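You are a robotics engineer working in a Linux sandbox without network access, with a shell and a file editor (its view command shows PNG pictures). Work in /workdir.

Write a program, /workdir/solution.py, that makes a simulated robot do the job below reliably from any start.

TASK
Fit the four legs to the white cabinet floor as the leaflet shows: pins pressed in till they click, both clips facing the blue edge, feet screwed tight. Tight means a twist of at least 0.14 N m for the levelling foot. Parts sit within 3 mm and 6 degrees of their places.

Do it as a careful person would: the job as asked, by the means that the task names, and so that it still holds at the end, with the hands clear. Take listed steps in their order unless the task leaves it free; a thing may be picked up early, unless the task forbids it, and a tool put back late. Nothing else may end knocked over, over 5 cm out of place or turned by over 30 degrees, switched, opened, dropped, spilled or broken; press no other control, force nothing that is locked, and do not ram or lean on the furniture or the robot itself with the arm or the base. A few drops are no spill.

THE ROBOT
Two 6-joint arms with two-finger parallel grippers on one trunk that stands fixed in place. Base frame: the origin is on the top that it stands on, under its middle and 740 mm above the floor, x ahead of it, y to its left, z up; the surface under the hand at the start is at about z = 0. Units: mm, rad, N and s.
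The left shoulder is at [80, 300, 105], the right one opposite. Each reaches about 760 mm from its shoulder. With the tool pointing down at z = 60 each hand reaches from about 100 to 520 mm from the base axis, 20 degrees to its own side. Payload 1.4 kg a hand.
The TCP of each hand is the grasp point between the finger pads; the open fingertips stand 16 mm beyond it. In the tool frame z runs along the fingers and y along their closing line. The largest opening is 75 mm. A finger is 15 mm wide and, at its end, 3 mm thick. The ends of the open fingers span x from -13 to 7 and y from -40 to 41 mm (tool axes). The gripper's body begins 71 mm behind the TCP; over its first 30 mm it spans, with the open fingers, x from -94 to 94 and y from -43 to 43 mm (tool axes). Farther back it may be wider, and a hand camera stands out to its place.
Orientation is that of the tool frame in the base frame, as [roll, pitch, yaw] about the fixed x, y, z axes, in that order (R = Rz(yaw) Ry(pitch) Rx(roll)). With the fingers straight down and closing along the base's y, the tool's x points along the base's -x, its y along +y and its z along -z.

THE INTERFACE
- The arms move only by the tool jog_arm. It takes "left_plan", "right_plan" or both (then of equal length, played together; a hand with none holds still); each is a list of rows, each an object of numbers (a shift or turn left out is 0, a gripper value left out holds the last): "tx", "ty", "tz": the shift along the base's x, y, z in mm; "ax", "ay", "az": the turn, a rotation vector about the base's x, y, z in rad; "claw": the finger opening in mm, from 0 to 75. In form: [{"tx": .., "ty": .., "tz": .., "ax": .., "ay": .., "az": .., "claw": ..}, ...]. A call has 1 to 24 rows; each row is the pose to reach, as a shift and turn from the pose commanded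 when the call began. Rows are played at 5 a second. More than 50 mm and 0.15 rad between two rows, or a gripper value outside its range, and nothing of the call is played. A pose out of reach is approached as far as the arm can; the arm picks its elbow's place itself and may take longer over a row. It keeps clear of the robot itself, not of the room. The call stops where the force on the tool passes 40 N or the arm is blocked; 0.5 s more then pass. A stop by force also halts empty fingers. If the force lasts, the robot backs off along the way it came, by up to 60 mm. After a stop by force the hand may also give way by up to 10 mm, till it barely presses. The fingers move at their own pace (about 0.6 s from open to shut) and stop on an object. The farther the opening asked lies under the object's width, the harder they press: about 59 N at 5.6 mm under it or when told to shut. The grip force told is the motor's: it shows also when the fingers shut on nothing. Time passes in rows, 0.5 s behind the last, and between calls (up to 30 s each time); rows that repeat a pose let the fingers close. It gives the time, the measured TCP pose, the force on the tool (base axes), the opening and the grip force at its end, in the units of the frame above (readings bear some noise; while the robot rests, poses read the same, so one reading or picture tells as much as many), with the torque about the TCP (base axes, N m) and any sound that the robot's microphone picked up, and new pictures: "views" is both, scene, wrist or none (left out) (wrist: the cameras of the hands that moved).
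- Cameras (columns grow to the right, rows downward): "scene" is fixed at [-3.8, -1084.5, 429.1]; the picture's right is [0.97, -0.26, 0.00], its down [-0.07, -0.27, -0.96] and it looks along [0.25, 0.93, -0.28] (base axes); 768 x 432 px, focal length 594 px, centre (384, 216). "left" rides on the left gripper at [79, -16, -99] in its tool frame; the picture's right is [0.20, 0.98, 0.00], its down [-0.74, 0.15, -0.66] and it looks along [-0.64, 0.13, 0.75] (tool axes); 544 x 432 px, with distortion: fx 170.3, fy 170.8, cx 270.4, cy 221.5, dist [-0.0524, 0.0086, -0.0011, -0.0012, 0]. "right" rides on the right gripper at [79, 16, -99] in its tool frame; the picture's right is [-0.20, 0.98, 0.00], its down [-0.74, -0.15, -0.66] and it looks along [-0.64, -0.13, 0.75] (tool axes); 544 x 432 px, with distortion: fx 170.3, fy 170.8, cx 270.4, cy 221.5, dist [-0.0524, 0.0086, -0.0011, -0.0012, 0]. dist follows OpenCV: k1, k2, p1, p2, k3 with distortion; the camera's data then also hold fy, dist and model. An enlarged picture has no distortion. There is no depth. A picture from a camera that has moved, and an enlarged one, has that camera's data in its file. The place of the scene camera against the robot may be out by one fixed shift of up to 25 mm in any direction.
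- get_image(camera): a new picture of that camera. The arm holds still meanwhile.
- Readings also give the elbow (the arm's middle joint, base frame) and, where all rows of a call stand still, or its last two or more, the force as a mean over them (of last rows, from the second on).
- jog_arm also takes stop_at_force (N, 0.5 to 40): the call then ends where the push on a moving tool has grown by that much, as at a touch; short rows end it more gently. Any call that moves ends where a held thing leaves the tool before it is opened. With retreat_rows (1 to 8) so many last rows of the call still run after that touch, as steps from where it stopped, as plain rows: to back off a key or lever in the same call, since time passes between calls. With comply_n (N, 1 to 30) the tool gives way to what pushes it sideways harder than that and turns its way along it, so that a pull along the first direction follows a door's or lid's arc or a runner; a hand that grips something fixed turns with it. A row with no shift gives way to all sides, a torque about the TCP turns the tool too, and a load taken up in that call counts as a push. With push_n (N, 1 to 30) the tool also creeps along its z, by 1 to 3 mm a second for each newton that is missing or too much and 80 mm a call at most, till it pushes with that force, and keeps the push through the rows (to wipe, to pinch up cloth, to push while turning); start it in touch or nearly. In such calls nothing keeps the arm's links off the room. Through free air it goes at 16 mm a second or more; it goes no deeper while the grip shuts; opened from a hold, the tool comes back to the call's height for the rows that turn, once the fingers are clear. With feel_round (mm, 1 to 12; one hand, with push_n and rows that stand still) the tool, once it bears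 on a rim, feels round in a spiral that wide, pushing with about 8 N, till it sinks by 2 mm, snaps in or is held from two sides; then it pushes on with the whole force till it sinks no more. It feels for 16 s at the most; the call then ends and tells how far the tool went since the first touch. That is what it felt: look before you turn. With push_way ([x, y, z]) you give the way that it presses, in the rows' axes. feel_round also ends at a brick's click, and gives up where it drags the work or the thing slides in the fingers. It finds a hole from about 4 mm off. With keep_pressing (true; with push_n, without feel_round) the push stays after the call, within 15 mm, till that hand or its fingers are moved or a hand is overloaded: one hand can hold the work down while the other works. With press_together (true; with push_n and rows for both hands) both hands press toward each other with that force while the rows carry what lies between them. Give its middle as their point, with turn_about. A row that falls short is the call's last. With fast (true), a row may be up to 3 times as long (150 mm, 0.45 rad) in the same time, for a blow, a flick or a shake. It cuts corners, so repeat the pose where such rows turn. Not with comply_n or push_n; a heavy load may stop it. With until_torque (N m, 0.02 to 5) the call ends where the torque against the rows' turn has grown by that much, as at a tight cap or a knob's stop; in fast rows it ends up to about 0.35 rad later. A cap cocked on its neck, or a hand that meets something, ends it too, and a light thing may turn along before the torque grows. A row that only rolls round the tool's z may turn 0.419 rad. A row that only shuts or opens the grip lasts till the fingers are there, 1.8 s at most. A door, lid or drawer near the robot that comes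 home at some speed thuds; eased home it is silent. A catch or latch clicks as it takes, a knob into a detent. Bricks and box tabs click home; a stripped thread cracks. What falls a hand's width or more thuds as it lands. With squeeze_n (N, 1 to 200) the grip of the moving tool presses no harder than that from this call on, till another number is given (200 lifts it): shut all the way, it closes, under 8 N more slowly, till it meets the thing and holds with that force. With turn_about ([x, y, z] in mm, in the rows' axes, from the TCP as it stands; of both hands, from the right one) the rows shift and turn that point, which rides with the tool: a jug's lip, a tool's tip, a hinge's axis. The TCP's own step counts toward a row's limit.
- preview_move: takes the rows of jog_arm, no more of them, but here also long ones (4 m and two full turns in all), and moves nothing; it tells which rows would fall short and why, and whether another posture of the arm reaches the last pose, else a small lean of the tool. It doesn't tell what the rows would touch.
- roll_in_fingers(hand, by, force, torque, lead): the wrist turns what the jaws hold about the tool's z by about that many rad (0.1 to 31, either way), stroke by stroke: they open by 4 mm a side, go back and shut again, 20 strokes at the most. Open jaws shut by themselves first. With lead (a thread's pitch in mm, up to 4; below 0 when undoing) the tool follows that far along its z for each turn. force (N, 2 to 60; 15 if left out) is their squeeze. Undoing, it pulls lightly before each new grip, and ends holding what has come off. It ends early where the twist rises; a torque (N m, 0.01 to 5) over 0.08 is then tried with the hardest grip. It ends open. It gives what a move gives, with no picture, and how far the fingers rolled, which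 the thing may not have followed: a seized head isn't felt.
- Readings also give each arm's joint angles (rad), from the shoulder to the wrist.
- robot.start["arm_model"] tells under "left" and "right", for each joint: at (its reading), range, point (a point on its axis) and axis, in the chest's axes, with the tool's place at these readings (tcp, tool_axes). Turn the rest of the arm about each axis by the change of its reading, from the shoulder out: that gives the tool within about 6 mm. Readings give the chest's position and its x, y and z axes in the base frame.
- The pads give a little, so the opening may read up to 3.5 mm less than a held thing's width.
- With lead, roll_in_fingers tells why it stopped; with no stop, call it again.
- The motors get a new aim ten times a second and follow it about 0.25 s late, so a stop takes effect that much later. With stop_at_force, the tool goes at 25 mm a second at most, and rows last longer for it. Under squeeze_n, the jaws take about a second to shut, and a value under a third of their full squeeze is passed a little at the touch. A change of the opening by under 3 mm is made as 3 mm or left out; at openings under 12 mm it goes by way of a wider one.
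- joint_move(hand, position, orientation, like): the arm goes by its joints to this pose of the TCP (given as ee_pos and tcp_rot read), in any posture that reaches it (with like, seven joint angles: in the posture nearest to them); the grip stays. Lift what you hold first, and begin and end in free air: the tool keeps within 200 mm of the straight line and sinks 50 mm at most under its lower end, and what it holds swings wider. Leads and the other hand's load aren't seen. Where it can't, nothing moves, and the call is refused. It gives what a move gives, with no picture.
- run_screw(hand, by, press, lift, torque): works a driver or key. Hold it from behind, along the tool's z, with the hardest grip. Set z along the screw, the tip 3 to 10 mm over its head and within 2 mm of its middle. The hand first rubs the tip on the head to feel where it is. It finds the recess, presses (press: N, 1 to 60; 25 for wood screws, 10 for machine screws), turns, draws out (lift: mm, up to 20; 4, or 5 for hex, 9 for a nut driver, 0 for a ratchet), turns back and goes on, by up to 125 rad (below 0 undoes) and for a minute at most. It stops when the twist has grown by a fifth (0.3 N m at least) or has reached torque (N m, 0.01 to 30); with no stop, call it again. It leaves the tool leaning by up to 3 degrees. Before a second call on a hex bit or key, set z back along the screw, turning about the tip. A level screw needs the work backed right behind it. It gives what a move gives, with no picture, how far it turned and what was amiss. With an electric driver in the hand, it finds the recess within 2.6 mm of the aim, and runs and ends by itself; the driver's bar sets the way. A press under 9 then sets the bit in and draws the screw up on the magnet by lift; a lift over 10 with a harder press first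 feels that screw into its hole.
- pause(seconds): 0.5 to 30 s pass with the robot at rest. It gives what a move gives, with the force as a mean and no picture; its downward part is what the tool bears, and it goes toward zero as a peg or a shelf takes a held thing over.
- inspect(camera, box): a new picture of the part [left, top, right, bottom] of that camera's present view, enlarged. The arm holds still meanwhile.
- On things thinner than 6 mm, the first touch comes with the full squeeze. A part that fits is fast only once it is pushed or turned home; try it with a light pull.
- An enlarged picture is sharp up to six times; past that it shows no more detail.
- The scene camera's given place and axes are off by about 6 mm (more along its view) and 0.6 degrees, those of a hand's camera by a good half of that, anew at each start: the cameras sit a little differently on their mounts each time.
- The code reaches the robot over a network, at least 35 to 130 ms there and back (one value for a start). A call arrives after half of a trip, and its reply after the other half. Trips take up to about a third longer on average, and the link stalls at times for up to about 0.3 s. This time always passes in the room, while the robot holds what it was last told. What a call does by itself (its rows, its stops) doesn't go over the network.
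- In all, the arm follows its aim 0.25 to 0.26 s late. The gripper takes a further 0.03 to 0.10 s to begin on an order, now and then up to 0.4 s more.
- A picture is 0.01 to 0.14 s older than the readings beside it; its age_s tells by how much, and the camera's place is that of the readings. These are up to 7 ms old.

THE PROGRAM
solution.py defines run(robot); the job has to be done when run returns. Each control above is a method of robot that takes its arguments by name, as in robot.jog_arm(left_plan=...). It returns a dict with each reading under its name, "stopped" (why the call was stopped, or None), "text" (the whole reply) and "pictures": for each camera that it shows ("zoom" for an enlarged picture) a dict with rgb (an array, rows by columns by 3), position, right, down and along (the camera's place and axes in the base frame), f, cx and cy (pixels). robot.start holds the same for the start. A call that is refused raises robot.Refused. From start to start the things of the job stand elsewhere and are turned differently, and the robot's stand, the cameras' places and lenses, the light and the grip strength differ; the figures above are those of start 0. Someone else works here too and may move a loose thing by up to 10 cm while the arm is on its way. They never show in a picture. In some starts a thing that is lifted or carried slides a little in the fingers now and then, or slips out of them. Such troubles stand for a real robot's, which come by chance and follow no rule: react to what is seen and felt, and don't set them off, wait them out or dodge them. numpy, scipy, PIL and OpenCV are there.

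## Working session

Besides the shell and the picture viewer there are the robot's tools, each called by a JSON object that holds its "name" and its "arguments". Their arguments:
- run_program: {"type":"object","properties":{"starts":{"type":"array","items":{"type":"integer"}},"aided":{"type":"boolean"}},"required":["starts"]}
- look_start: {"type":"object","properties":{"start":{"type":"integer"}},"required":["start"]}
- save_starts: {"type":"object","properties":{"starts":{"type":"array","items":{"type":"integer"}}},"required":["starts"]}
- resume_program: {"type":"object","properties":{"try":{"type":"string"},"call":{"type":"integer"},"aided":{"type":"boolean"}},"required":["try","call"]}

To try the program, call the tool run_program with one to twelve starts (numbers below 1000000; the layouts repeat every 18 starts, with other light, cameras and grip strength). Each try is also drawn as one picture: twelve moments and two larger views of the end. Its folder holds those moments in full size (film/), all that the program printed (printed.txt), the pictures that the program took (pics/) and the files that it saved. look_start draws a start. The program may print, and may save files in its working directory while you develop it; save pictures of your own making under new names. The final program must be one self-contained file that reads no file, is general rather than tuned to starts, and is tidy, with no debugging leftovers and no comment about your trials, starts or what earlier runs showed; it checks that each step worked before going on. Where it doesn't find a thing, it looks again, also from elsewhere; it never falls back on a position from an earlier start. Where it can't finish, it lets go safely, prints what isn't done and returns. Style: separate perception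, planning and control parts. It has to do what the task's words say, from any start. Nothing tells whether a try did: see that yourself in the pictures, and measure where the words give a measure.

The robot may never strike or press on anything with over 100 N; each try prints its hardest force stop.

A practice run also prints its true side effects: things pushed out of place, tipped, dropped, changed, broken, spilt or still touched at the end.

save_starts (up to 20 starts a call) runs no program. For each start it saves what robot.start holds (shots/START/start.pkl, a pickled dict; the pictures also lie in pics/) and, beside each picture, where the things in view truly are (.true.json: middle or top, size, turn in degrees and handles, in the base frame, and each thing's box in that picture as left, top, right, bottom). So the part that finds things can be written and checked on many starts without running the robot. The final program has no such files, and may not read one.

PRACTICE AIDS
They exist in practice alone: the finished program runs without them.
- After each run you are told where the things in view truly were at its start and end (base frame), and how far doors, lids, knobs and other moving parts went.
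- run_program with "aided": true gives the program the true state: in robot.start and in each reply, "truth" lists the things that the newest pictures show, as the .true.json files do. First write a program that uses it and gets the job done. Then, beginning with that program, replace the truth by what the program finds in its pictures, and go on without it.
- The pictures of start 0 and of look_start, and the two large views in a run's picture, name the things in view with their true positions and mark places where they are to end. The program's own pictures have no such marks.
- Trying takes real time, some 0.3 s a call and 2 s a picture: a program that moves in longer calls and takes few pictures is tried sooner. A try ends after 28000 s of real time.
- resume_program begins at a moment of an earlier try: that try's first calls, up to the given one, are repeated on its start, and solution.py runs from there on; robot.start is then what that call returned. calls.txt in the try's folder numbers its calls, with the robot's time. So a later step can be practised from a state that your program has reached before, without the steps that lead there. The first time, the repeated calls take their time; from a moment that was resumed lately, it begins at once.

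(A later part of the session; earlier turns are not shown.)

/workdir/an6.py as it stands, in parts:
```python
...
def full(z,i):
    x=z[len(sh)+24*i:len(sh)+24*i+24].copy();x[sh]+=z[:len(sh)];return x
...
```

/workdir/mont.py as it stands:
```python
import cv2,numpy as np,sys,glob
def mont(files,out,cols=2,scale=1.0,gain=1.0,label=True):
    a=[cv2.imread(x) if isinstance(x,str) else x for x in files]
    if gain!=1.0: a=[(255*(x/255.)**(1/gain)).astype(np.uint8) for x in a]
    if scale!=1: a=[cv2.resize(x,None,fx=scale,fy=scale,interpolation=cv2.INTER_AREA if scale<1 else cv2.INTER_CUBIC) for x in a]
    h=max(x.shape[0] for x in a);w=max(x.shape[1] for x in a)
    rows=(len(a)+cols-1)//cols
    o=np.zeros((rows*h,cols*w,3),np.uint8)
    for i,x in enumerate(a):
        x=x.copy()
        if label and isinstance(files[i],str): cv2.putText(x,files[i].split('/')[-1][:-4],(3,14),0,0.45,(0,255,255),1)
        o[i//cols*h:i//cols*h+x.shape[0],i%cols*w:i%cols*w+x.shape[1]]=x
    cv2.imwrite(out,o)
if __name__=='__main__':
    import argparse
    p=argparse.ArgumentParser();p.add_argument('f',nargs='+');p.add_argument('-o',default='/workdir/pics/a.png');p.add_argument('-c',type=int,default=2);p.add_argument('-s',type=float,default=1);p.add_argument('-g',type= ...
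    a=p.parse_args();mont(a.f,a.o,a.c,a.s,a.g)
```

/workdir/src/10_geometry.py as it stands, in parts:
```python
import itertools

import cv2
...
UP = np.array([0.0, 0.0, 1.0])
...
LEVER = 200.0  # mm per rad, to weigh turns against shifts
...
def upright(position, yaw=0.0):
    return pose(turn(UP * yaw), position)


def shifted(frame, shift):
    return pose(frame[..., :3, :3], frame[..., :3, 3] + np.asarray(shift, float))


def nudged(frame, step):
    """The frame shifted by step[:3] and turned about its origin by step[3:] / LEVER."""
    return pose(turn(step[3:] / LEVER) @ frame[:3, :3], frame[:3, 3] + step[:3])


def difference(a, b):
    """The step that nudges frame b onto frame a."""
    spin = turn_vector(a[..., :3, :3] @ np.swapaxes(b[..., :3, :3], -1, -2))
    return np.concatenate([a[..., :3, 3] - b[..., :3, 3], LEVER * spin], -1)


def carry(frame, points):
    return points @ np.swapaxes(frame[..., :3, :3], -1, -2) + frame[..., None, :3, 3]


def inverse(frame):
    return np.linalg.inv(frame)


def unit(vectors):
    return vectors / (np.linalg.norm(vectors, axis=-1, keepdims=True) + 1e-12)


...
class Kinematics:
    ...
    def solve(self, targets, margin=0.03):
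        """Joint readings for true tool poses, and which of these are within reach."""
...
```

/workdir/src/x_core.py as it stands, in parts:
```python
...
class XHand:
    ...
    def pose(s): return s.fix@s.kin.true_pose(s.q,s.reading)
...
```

View /workdir/pics/a.png

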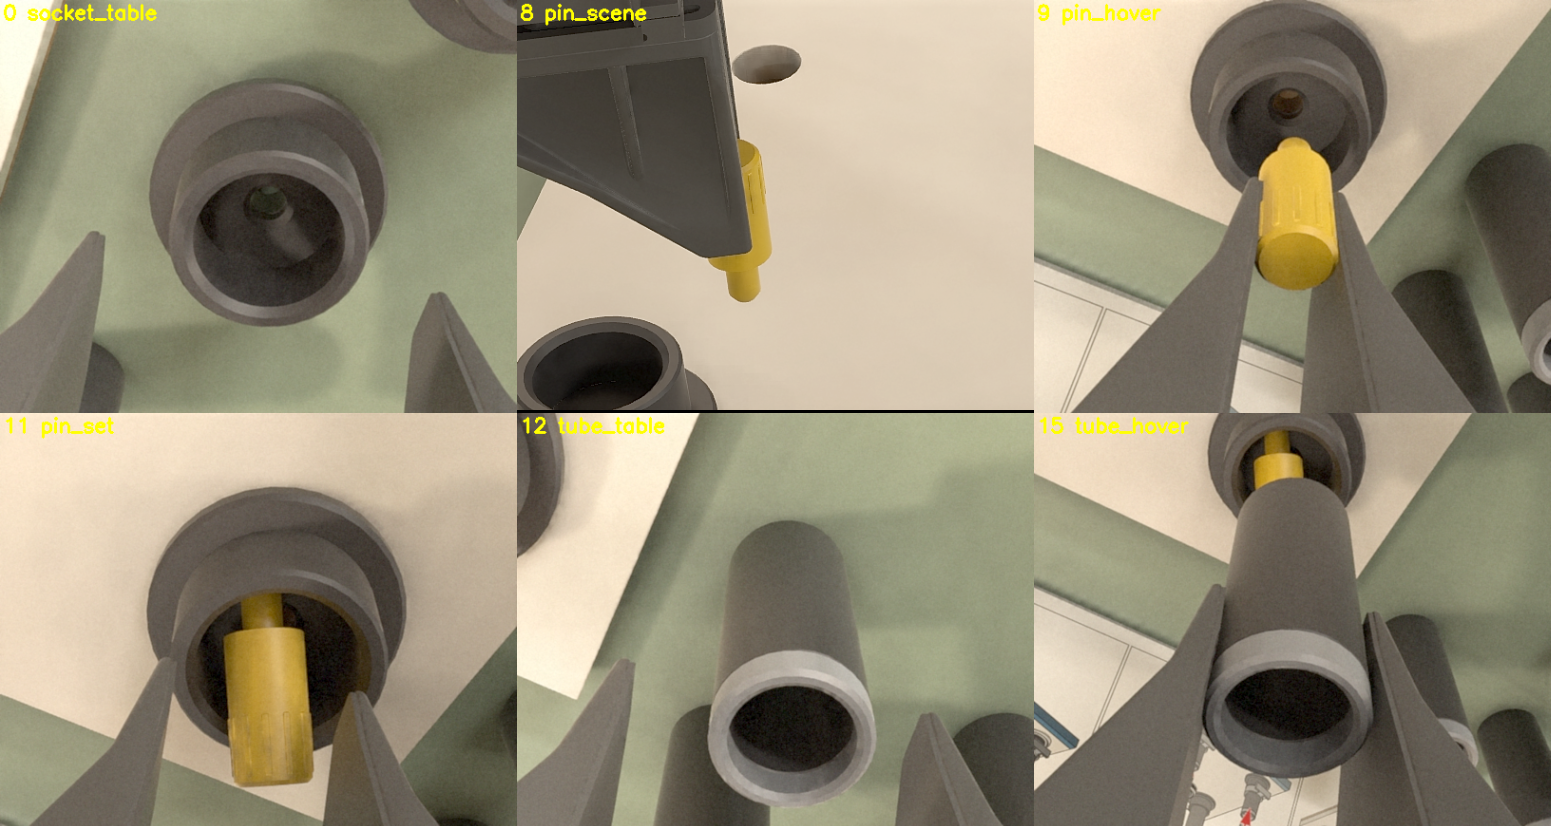

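```bash
cd /workdir/src && cat > 20_shapes.py <<'EOF'


# ======================================================================================
# Shapes of the things and of the hand
# ======================================================================================

BOARD_HALF, BOARD_TOP, BLUE_FROM, HOLE_RADIUS = 135.0, 18.0, -124.25, 10.15
HOLES = np.array([[-85.0, -85, 0], [-85, 85, 0], [85, -85, 0], [85, 85, 0]])  # the first two at the blue edge


def ring(radius, height, count=16):
    angle = np.arange(count) * 2 * np.pi / count
    return np.stack([radius * np.cos(angle), radius * np.sin(angle), np.full(count, float(height))], 1)


def box_corners(low, high):
    return np.array(list(itertools.product(*zip(low, high))), float)


class Board:
    """The top of the cabinet floor; its blue edge lies toward -x."""

    def __init__(self, holes=range(4)):
        along = np.linspace(-0.96, 0.96, 60)[:, None]
        middle, half = (BOARD_HALF + BLUE_FROM) / 2, (BOARD_HALF - BLUE_FROM) / 2
        sides = [((BLUE_FROM, 0), (0, BOARD_HALF), (-1, 0)), ((BOARD_HALF, 0), (0, BOARD_HALF), (1, 0)),
                 ((middle, BOARD_HALF), (half, 0), (0, 1)), ((middle, -BOARD_HALF), (half, 0), (0, -1))]
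        points = [a + along * b for a, b, _ in sides] + [(HOLES[i] + ring(HOLE_RADIUS, 0, 20))[:, :2] for i in holes]
        darker = [np.tile(n, (60, 1)) for _, _, n in sides] + [-ring(1, 0, 20)[:, :2] for _ in holes]
        self.points = np.c_[np.vstack(points), np.full(sum(map(len, points)), BOARD_TOP)]
        self.darker = np.c_[np.vstack(darker), np.zeros(len(self.points))]
        self.painted = (np.arange(len(self.points)) < 60) | (np.arange(len(self.points)) >= 240)

    def contours(self, eye):
        """Points on the edges that show from the eye, their tangents, and the way to the darker side."""
        shows = self.painted | (((eye - self.points) * self.darker).sum(1) < 0)
        return self.points[shows], np.cross(UP, self.darker[shows]), self.darker[shows]


class Hole:
    """One hole of the cabinet floor, about its own axis."""

    def contours(self, eye):
        out = ring(1, 0, 48)
        return ring(HOLE_RADIUS, BOARD_TOP, 48), np.cross(UP, out), -out


class Turned:
    """A round part. Its section runs counter-clockwise in (radius, height); marks are changes of colour."""

    def __init__(self, section, marks=(), solids=(), plates=()):
        self.section = np.array(section, float)
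        self.marks, self.solids, self.plates = marks, solids, plates
        self.radius, self.height = self.section.max(0)
        self.hulls = [np.vstack([ring(r, low), ring(r, high)]) for r, low, high in solids]
        self.hulls += [box_corners(*plate) for plate in plates]
        filled = np.zeros((int(self.height * 8) + 9, int(self.radius * 8) + 9), np.uint8)
        cv2.fillPoly(filled, [np.round(self.section * 8 + 4).astype(np.int32)], 1)
        filled[:, :4] = filled[:, 4:5]
        self.filled = cv2.erode(filled, np.ones((3, 3), np.uint8)) > 0

    def contains(self, points):
        r = np.clip(np.hypot(points[..., 0], points[..., 1]) * 8 + 4.5, 0, self.filled.shape[1] - 1).astype(int)
        z = np.clip(points[..., 2] * 8 + 4.5, 0, self.filled.shape[0] - 1).astype(int)
        inside = self.filled[z, r]
        for low, high in self.plates:
            inside |= ((points > np.add(low, 0.2)) & (points < np.subtract(high, 0.2))).all(-1)
        return inside

    def hides(self, points, eye):
        steps = np.r_[0.6:6:0.6, 6:max(self.height, 2 * self.radius) * 1.3:1.5]
        return self.contains(points[:, None] + unit(eye - points)[:, None] * steps[:, None]).any(1)

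    def contours(self, eye, spacing=1.5):
        v = self.section
        run = np.roll(v, -1, 0) - v
        normal = unit(np.c_[run[:, 1], -run[:, 0]])
        far, bearing = np.hypot(eye[0], eye[1]), np.arctan2(eye[1], eye[0])
        points, tangents = [], []
        for i, (r, z) in enumerate(v):
            (nr, nz), (pr, pz) = normal[i], normal[i - 1]
            if r > 0:
                out = ring(1, 0, max(16, int(2 * np.pi * r / spacing)))
                toward = out @ eye - r
                faces, before = nr * toward + nz * (eye[2] - z) > 0, pr * toward + pz * (eye[2] - z) > 0
                keep = (faces != before) & (pr * nz - pz * nr > 0) | faces & before & (i in self.marks)
                points.append(out[keep] * r + UP * z)
                tangents.append(np.cross(UP, out[keep]))
            graze = (r - nz * (eye[2] - z) / nr) / max(far, 1e-6) if nr > 0.2 else 2
            count = int(np.hypot(*run[i]) / spacing)
            if abs(graze) < 1 and count > 1:
                line = v[i] + run[i] * ((np.arange(count) + 0.5) / count)[:, None]
                for angle in bearing + np.arccos(graze) * np.array([-1, 1]):
                    frame = np.array([[np.cos(angle), np.sin(angle), 0], UP])
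                    points.append(line @ frame)
                    tangents.append(np.tile(unit(run[i]) @ frame, (count, 1)))
        for low, high in self.plates[:1]:
            self._plate_outline(np.array(low, float), np.array(high, float), eye, spacing, points, tangents)
        points, tangents = np.vstack(points), np.vstack(tangents)
        shows = ~self.hides(points, eye)
        return points[shows], tangents[shows], np.zeros((shows.sum(), 3))

    @staticmethod
    def _plate_outline(low, high, eye, spacing, points, tangents):
        for axis, a, b in ((0, 1, 2), (1, 0, 2), (2, 0, 1)):
            for at_a, at_b in itertools.product((low, high), repeat=2):
                faces = [eye[k] < low[k] if at is low else eye[k] > high[k] for k, at in ((a, at_a), (b, at_b))]
                if faces[0] != faces[1]:
                    line = np.arange(low[axis] + spacing, high[axis] - spacing / 2, spacing)
                    edge = np.zeros((len(line), 3))
                    edge[:, axis], edge[:, a], edge[:, b] = line, at_a[a], at_b[b]
                    points.append(edge)
                    tangents.append(np.tile(np.eye(3)[axis], (len(line), 1)))


SHAPES = {
    "socket": Turned([(4.2, 0), (9, 0), (10, 1), (10, 11), (25.2, 11), (26, 11.8), (26, 14.2), (25.2, 15), (21, 15),
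                      (21, 34), (20, 35), (17.3, 35), (15.8, 33.5), (15.8, 16), (5.5, 16), (4.2, 14.7)],
                     solids=[(10, 0, 11), (26, 11, 15), (21, 15, 35)]),
    "pin": Turned([(0, 0), (3, 0), (4, 1), (4, 14), (7.5, 14), (8, 14.5), (8, 43), (7, 44), (0, 44)],
                  solids=[(4, 0, 14), (8, 14, 44)]),
    "tube": Turned([(11.5, 0), (14.5, 0), (15.5, 1), (15.5, 72), (15.5, 79), (14.5, 80), (12.5, 80), (11.5, 79),
                    (11.5, 72)], marks=(3, 8), solids=[(15.5, 0, 80)]),
    "clip": Turned([(16, 0), (20, 0), (20, 14), (16, 14)], solids=[(20, 0, 14)],
                   plates=[((-30, -21, 0), (-27, 21, 14)), ((-27, -4, 0), (-19, 4, 14))]),
    "foot": Turned([(0, 0), (10, 0), (11, 1), (11, 24), (24, 24), (25, 25), (25, 36), (23, 38), (20, 38), (0, 38)],
                   marks=(8,), solids=[(11, 0, 24), (25, 24, 38)]),
}

# A finger by its sections in the tool frame: z, rear x, front x, thickness.
FINGER = np.array([[16, -6, 7, 3], [0, -15, 7, 6], [-20, -30, 8, 12], [-40, -56, 9, 20], [-55, -94, 10, 26],
                   [-71, -94, 10, 26]], float)


def hand_hulls(gap):
    """Convex pieces of the hand as its own camera sees it, in the tool frame."""
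    hulls = [box_corners((-94, -45, -101), (10, 45, -66)), box_corners((-74, -30, -170), (-14, 30, -101))]
    for side in (-1, 1):
        cuts = [[(x, side * (gap / 2 + y), z) for x in (rear, front) for y in (0, thick)]
                for z, rear, front, thick in FINGER]
        hulls += [np.array(a + b) for a, b in zip(cuts, cuts[1:])]
    return hulls
EOF
cat > 30_vision.py <<'EOF'


# ======================================================================================
# Perception
# ======================================================================================

class View:
    """A picture of a hand's camera, with that camera's true pose."""

    def __init__(self, picture, camera):
        self.image = picture["rgb"].astype(np.float32)
        self.size = np.array(self.image.shape[1::-1])
        self.focal = np.array([picture["f"], picture.get("fy", picture["f"])])
        self.centre = np.array([picture["cx"], picture["cy"]]) - 0.5
        self.lens = np.array(picture.get("dist", np.zeros(5)), float)
        self.camera = camera
        self.hidden = np.zeros(self.image.shape[:2], np.uint8)

    def project(self, points):
        local = (points - self.camera[:3, 3]) @ self.camera[:3, :3]
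        depth = np.maximum(local[..., 2], 0.3 * np.linalg.norm(local, axis=-1) + 1e-6)
        x, y = local[..., 0] / depth, local[..., 1] / depth
        k1, k2, p1, p2 = self.lens[:4]
        r2 = x * x + y * y
        gain = 1 + k1 * r2 + k2 * r2 * r2
        return self.centre + self.focal * np.stack([x * gain + 2 * p1 * x * y + p2 * (r2 + 2 * x * x),
                                                    y * gain + p1 * (r2 + 2 * y * y) + 2 * p2 * x * y], -1)

    def scale(self, point):
        """Pixels per mm at the point."""
        return self.focal[0] / max(30.0, (point - self.camera[:3, 3]) @ self.camera[:3, 2])

    def hide(self, frame, hulls, margin):
        """Rule out the pixels that these convex pieces cover, and margin mm around them."""
        for hull in hulls:
            points = carry(frame, hull)
            outline = cv2.convexHull(np.round(self.project(points)).astype(np.int32))
            cv2.fillPoly(self.hidden, [outline], 1)
            cv2.polylines(self.hidden, [outline], True, 1, 1 + int(2 * margin * self.scale(points.mean(0))))
        return self

    def shows(self, pixels, border=4):
        inside = ((pixels > border) & (pixels < self.size - 1 - border)).all(-1)
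        return inside & (self.at(self.hidden, pixels) == 0)

    def at(self, layer, pixels):
        index = np.clip(pixels + 0.5, 0, self.size - 1).astype(int)
        return layer[index[..., 1], index[..., 0]]

    def outline(self, shape, frame):
        """The shape's edges that should show: points in its frame, pixels, normals, and whether these point to dark."""
        points, tangents, darker = shape.contours(carry(inverse(frame), self.camera[None, :3, 3])[0])
        pixels = self.project(carry(frame, points))
        run = unit(self.project(carry(frame, points + 0.1 * tangents)) - pixels)
        normals = np.c_[-run[:, 1], run[:, 0]]
        sign = np.sign(((self.project(carry(frame, points + 0.1 * darker)) - pixels) * normals).sum(1))
        normals[sign < 0] *= -1
        keep = self.shows(pixels)
        return points[keep], pixels[keep], normals[keep], sign[keep] != 0

    def edges(self, pixels, normals, signed, reach):
        """How far along each normal the best edge lies, and how distinct it is (0 to 1)."""
        steps = np.arange(-reach - 2.5, reach + 2.51, 0.5)
        colours = 0
        for aside in (-1, 0, 1):
            grid = (pixels + aside * normals[:, ::-1] * [-1, 1])[:, None] + steps[:, None] * normals[:, None]
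            colours = colours + cv2.remap(self.image, grid.astype(np.float32), None, cv2.INTER_LINEAR,
                                          borderMode=cv2.BORDER_REPLICATE) / 3
        slope = 2 * gaussian_filter1d(colours, 1.5, axis=1, order=1)[:, 4:-4]
        strength = np.where(signed[:, None], np.maximum(-slope[..., 0], 0), np.sqrt((slope ** 2).mean(-1)))
        before, middle, after = strength[:, :-2], strength[:, 1:-1], strength[:, 2:]
        contrast = middle / (colours.mean(-1)[:, 5:-5] + 30)
        peaks = contrast * ((middle >= before) & (middle > after))
        best = (np.sqrt(peaks) * np.exp(-0.5 * (steps[5:-5] / reach) ** 2)).argmax(1)
        row = np.arange(len(best))
        a, b, c = before[row, best], middle[row, best], after[row, best]
        offset = steps[5:-5][best] + np.clip(0.25 * (a - c) / np.minimum(a - 2 * b + c, -1e-6), -0.5, 0.5)
        return offset, np.clip((peaks[row, best] - 0.02) / 0.08, 0, 1)

    def best_shift(self, shape, frame, reach):
        """The frame, slid across the line of sight by up to reach mm, whose outline lies best on edges."""
        points, pixels, normals, _ = self.outline(shape, frame)
        if len(points) < 12:
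            return frame, 0.0
        middle = carry(frame, points).mean(0)
        scale = self.scale(middle)
        blur = max(1.2, 0.55 * scale)
        smooth = cv2.GaussianBlur(np.log(self.image + 30), None, blur)
        slopes = np.stack([cv2.Sobel(smooth, -1, 1, 0), cv2.Sobel(smooth, -1, 0, 1)], -1) * blur / 8
        slopes[self.hidden > 0] = 0
        steps = np.arange(-reach, reach + 0.01, max(0.6, reach / 18))
        shifts = np.stack(np.meshgrid(steps, steps), -1).reshape(-1, 2)
        every = max(1, len(points) // 90)
        seen = self.at(slopes, pixels[::every] + scale * shifts[:, None])
        across = np.sqrt((((seen * normals[::every, None]).sum(-1)) ** 2).mean(-1))
        along = np.sqrt((((seen * normals[::every, None, ::-1] * [-1, 1]).sum(-1)) ** 2).mean(-1))
        score = np.sqrt(np.clip((across - along) / 0.2, 0, 1)).mean(1) - 0.04 * (shifts ** 2).sum(1) / reach ** 2
        return shifted(frame, self.camera[:3, :2] @ shifts[score.argmax()]), score.max()


class Fit:
    """A shape's pose, fitted to the edges of some views. spread: its prior root covariance, as steps of nudged()."""

    def __init__(self, shape, views, prior, spread, start=None, reaches=(4, 3, 2, 1.5, 1.5)):
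        self.frame = prior if start is None else start
        stiffness = np.linalg.inv(spread @ spread.T)
        self.support, self.count, self.information = 0.0, 0, np.zeros((6, 6))
        for reach in reaches:
            found = [self._matches(shape, view, reach) for view in views]
            jac, miss, weight = (np.concatenate(column) for column in zip(*found))
            if len(miss) < 12:
                self.support, self.count = 0.0, 0
                break
            step, off, width = np.zeros(6), difference(self.frame, prior), max(0.45, reach / 4)
            for _ in range(4):
                trust = weight / (1 + ((miss - jac @ step) / width) ** 2) ** 1.5
                self.information = (jac.T * trust) @ jac / (1.5 * width) ** 2
                step = np.linalg.solve(self.information + stiffness,
                                       (jac.T * trust) @ miss / (1.5 * width) ** 2 - stiffness @ off)
            self.frame = nudged(self.frame, step)
            agree = np.minimum(1, 2 * weight) * (np.abs(miss - jac @ step) < 0.8)
            self.support, self.count = agree.mean(), agree.sum()
        self.doubt = np.sqrt(np.diag(np.linalg.inv(self.information + stiffness)))

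    def _matches(self, shape, view, reach):
        points, pixels, normals, signed = view.outline(shape, self.frame)
        if not len(points):
            return np.zeros((0, 6)), np.zeros(0), np.zeros(0)
        miss, weight = view.edges(pixels, normals, signed, reach)
        moved = np.stack([view.project(carry(nudged(self.frame, 0.01 * e), points)) for e in np.eye(6)], -1)
        return ((moved - pixels[..., None]) * normals[..., None]).sum(1) / 0.01, miss, weight


def spread(shift, tilt, yaw=0.01, axes=np.eye(3)):
    """Root covariance of a pose: mm along the axes, degrees about the first two and about the third."""
    out = np.zeros((6, 6))
    out[:3, :3] = axes * shift
    out[3:, 3:] = axes * np.radians(np.r_[np.broadcast_to(tilt, 2), yaw]) * LEVER
    return out
EOF
cd .. && cat > tools.py <<'EOF'
import pickle,sys,time,glob
for f in sorted(glob.glob('/workdir/src/[1-3]*.py')): exec(compile('import itertools\n'+open(f).read(),f,'exec'))
from mont import mont
np.set_printoptions(precision=2,suppress=True,linewidth=190)
def draw(view,items,label='',gain=1.6,up=1):
    im=(255*(view.image/255)**(1/gain)).astype(np.uint8)[...,::-1].copy()
    im[view.hidden>0]=im[view.hidden>0]*[1,.85,.85]
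    im=cv2.resize(im,None,fx=up,fy=up,interpolation=cv2.INTER_CUBIC)
    for shape,frame,col in items:
        for u in view.outline(shape,frame)[1]: cv2.circle(im,tuple(int(round(v*16)) for v in (u+.5)*up-.5),14,col,-1,cv2.LINE_AA,4)
    cv2.putText(im,label,(3,20),0,.6,(0,255,255),2);return im
def load(run): return [d for d in pickle.load(open(f'/workdir/runs/{run}/log.pkl','rb')) if isinstance(d,dict)]
EOF
cat > t1.py <<'EOF'
from tools import *
L=[d for d in load('008_start10') if d['tag']!='wide']
NM={'socket':'leg socket','pin':'locking pin','tube':'leg tube'}
ims=[]
for i in (0,3,5,9,12,15):
    d=L[i];k=d['tag'].split('_')[0];S=SHAPES[k]
    x=min([x for x in d['truth'] if x['name']==NM[k]],key=lambda x:np.linalg.norm(np.array(x['centre'])-d['pose'][:3,3]+[0,0,30]))
    P=upright(np.array(x['centre'])-[0,0,S.height/2])
    v=View(d['pic'],d['cam']).hide(d['pose'],hand_hulls(d['gap']),1.5)
    t0=time.time();F,sc=v.best_shift(S,P,8);f=Fit(S,[v],P,spread([4,4,4],2),F)
    print(d['tag'],sc.round(2),difference(f.frame,P),f.support.round(2),f.count.round(),f.doubt,time.time()-t0)
    ims.append(draw(v,[(S,f.frame,(0,0,255))],d['tag']))
mont(ims,'pics/a.png',3,.95)
EOF
python3 t1.py
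```

```text
socket_table 0.52 [-1.7   0.9   3.54  2.48 -1.92  0.  ] 0.67 123.0 [0.09 0.1  0.11 0.59 0.5  0.03] 0.17295074462890625
socket_hover 0.59 [-2.63 -2.01  1.05 -0.58  5.1   0.  ] 0.43 57.0 [0.13 0.14 0.14 1.01 0.95 0.03] 0.1597900390625
socket_set 0.54 [-1.09  0.56 -1.19 -0.22  1.25 -0.  ] 0.28 51.0 [0.11 0.15 0.2  0.86 0.74 0.03] 0.12776756286621094
pin_hover 0.82 [-0.86 -2.67  2.31  5.57 -8.19 -0.  ] 0.85 24.0 [0.21 0.17 0.61 1.42 1.45 0.03] 0.0780644416809082
tube_table 0.66 [-0.53  0.9   4.74  1.89 -2.03  0.  ] 0.52 126.0 [0.06 0.06 0.15 0.16 0.18 0.03] 0.1448807716369629
tube_hover 0.68 [-1.65 -1.56  2.01  3.61  1.17  0.  ] 0.63 94.0 [0.08 0.06 0.15 0.23 0.27 0.03] 0.15456271171569824
```

View /workdir/pics/a.png

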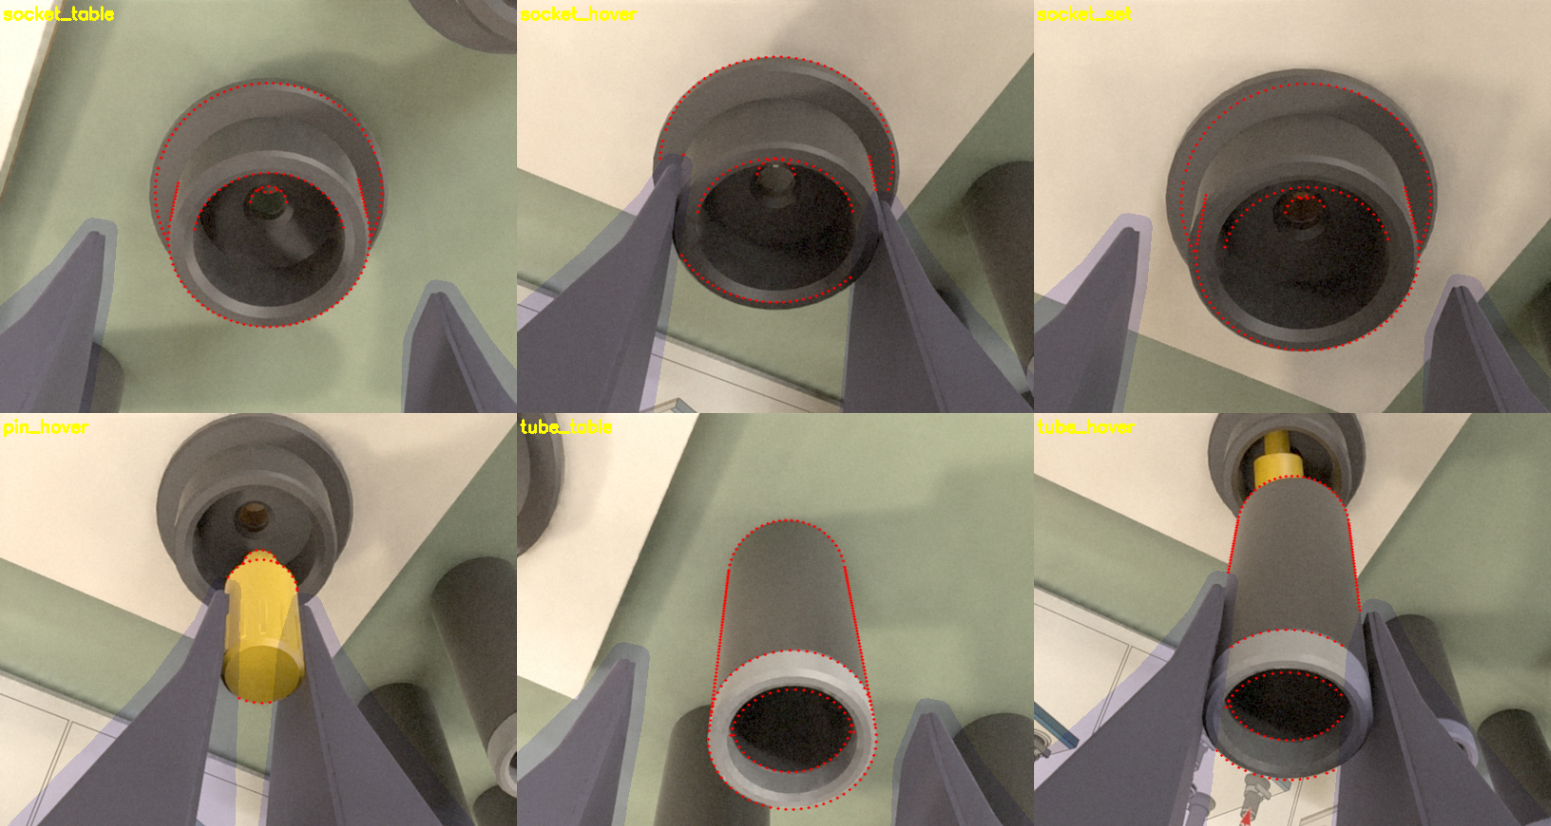

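```bash
cd /workdir; ls; wc -l src/*.py; ls runs
```

```text
an1.py
an2.py
an3.py
an4.py
an5.py
an6.py
cal.pkl
exp.py
fit1.pkl
kin.py
lib0.py
mkx.sh
mont.py
pics
runs
shots
showlog.py
solution.py
src
start0
t1.py
tools.py
vis0.py
  199 src/10_geometry.py
  142 src/20_shapes.py
  139 src/30_vision.py
   95 src/x_core.py
  575 total
002_start2
003_start12
004_start13
005_start12
006_start13
006_start16
006_start5
006_start9
007_start13
008_start10
```

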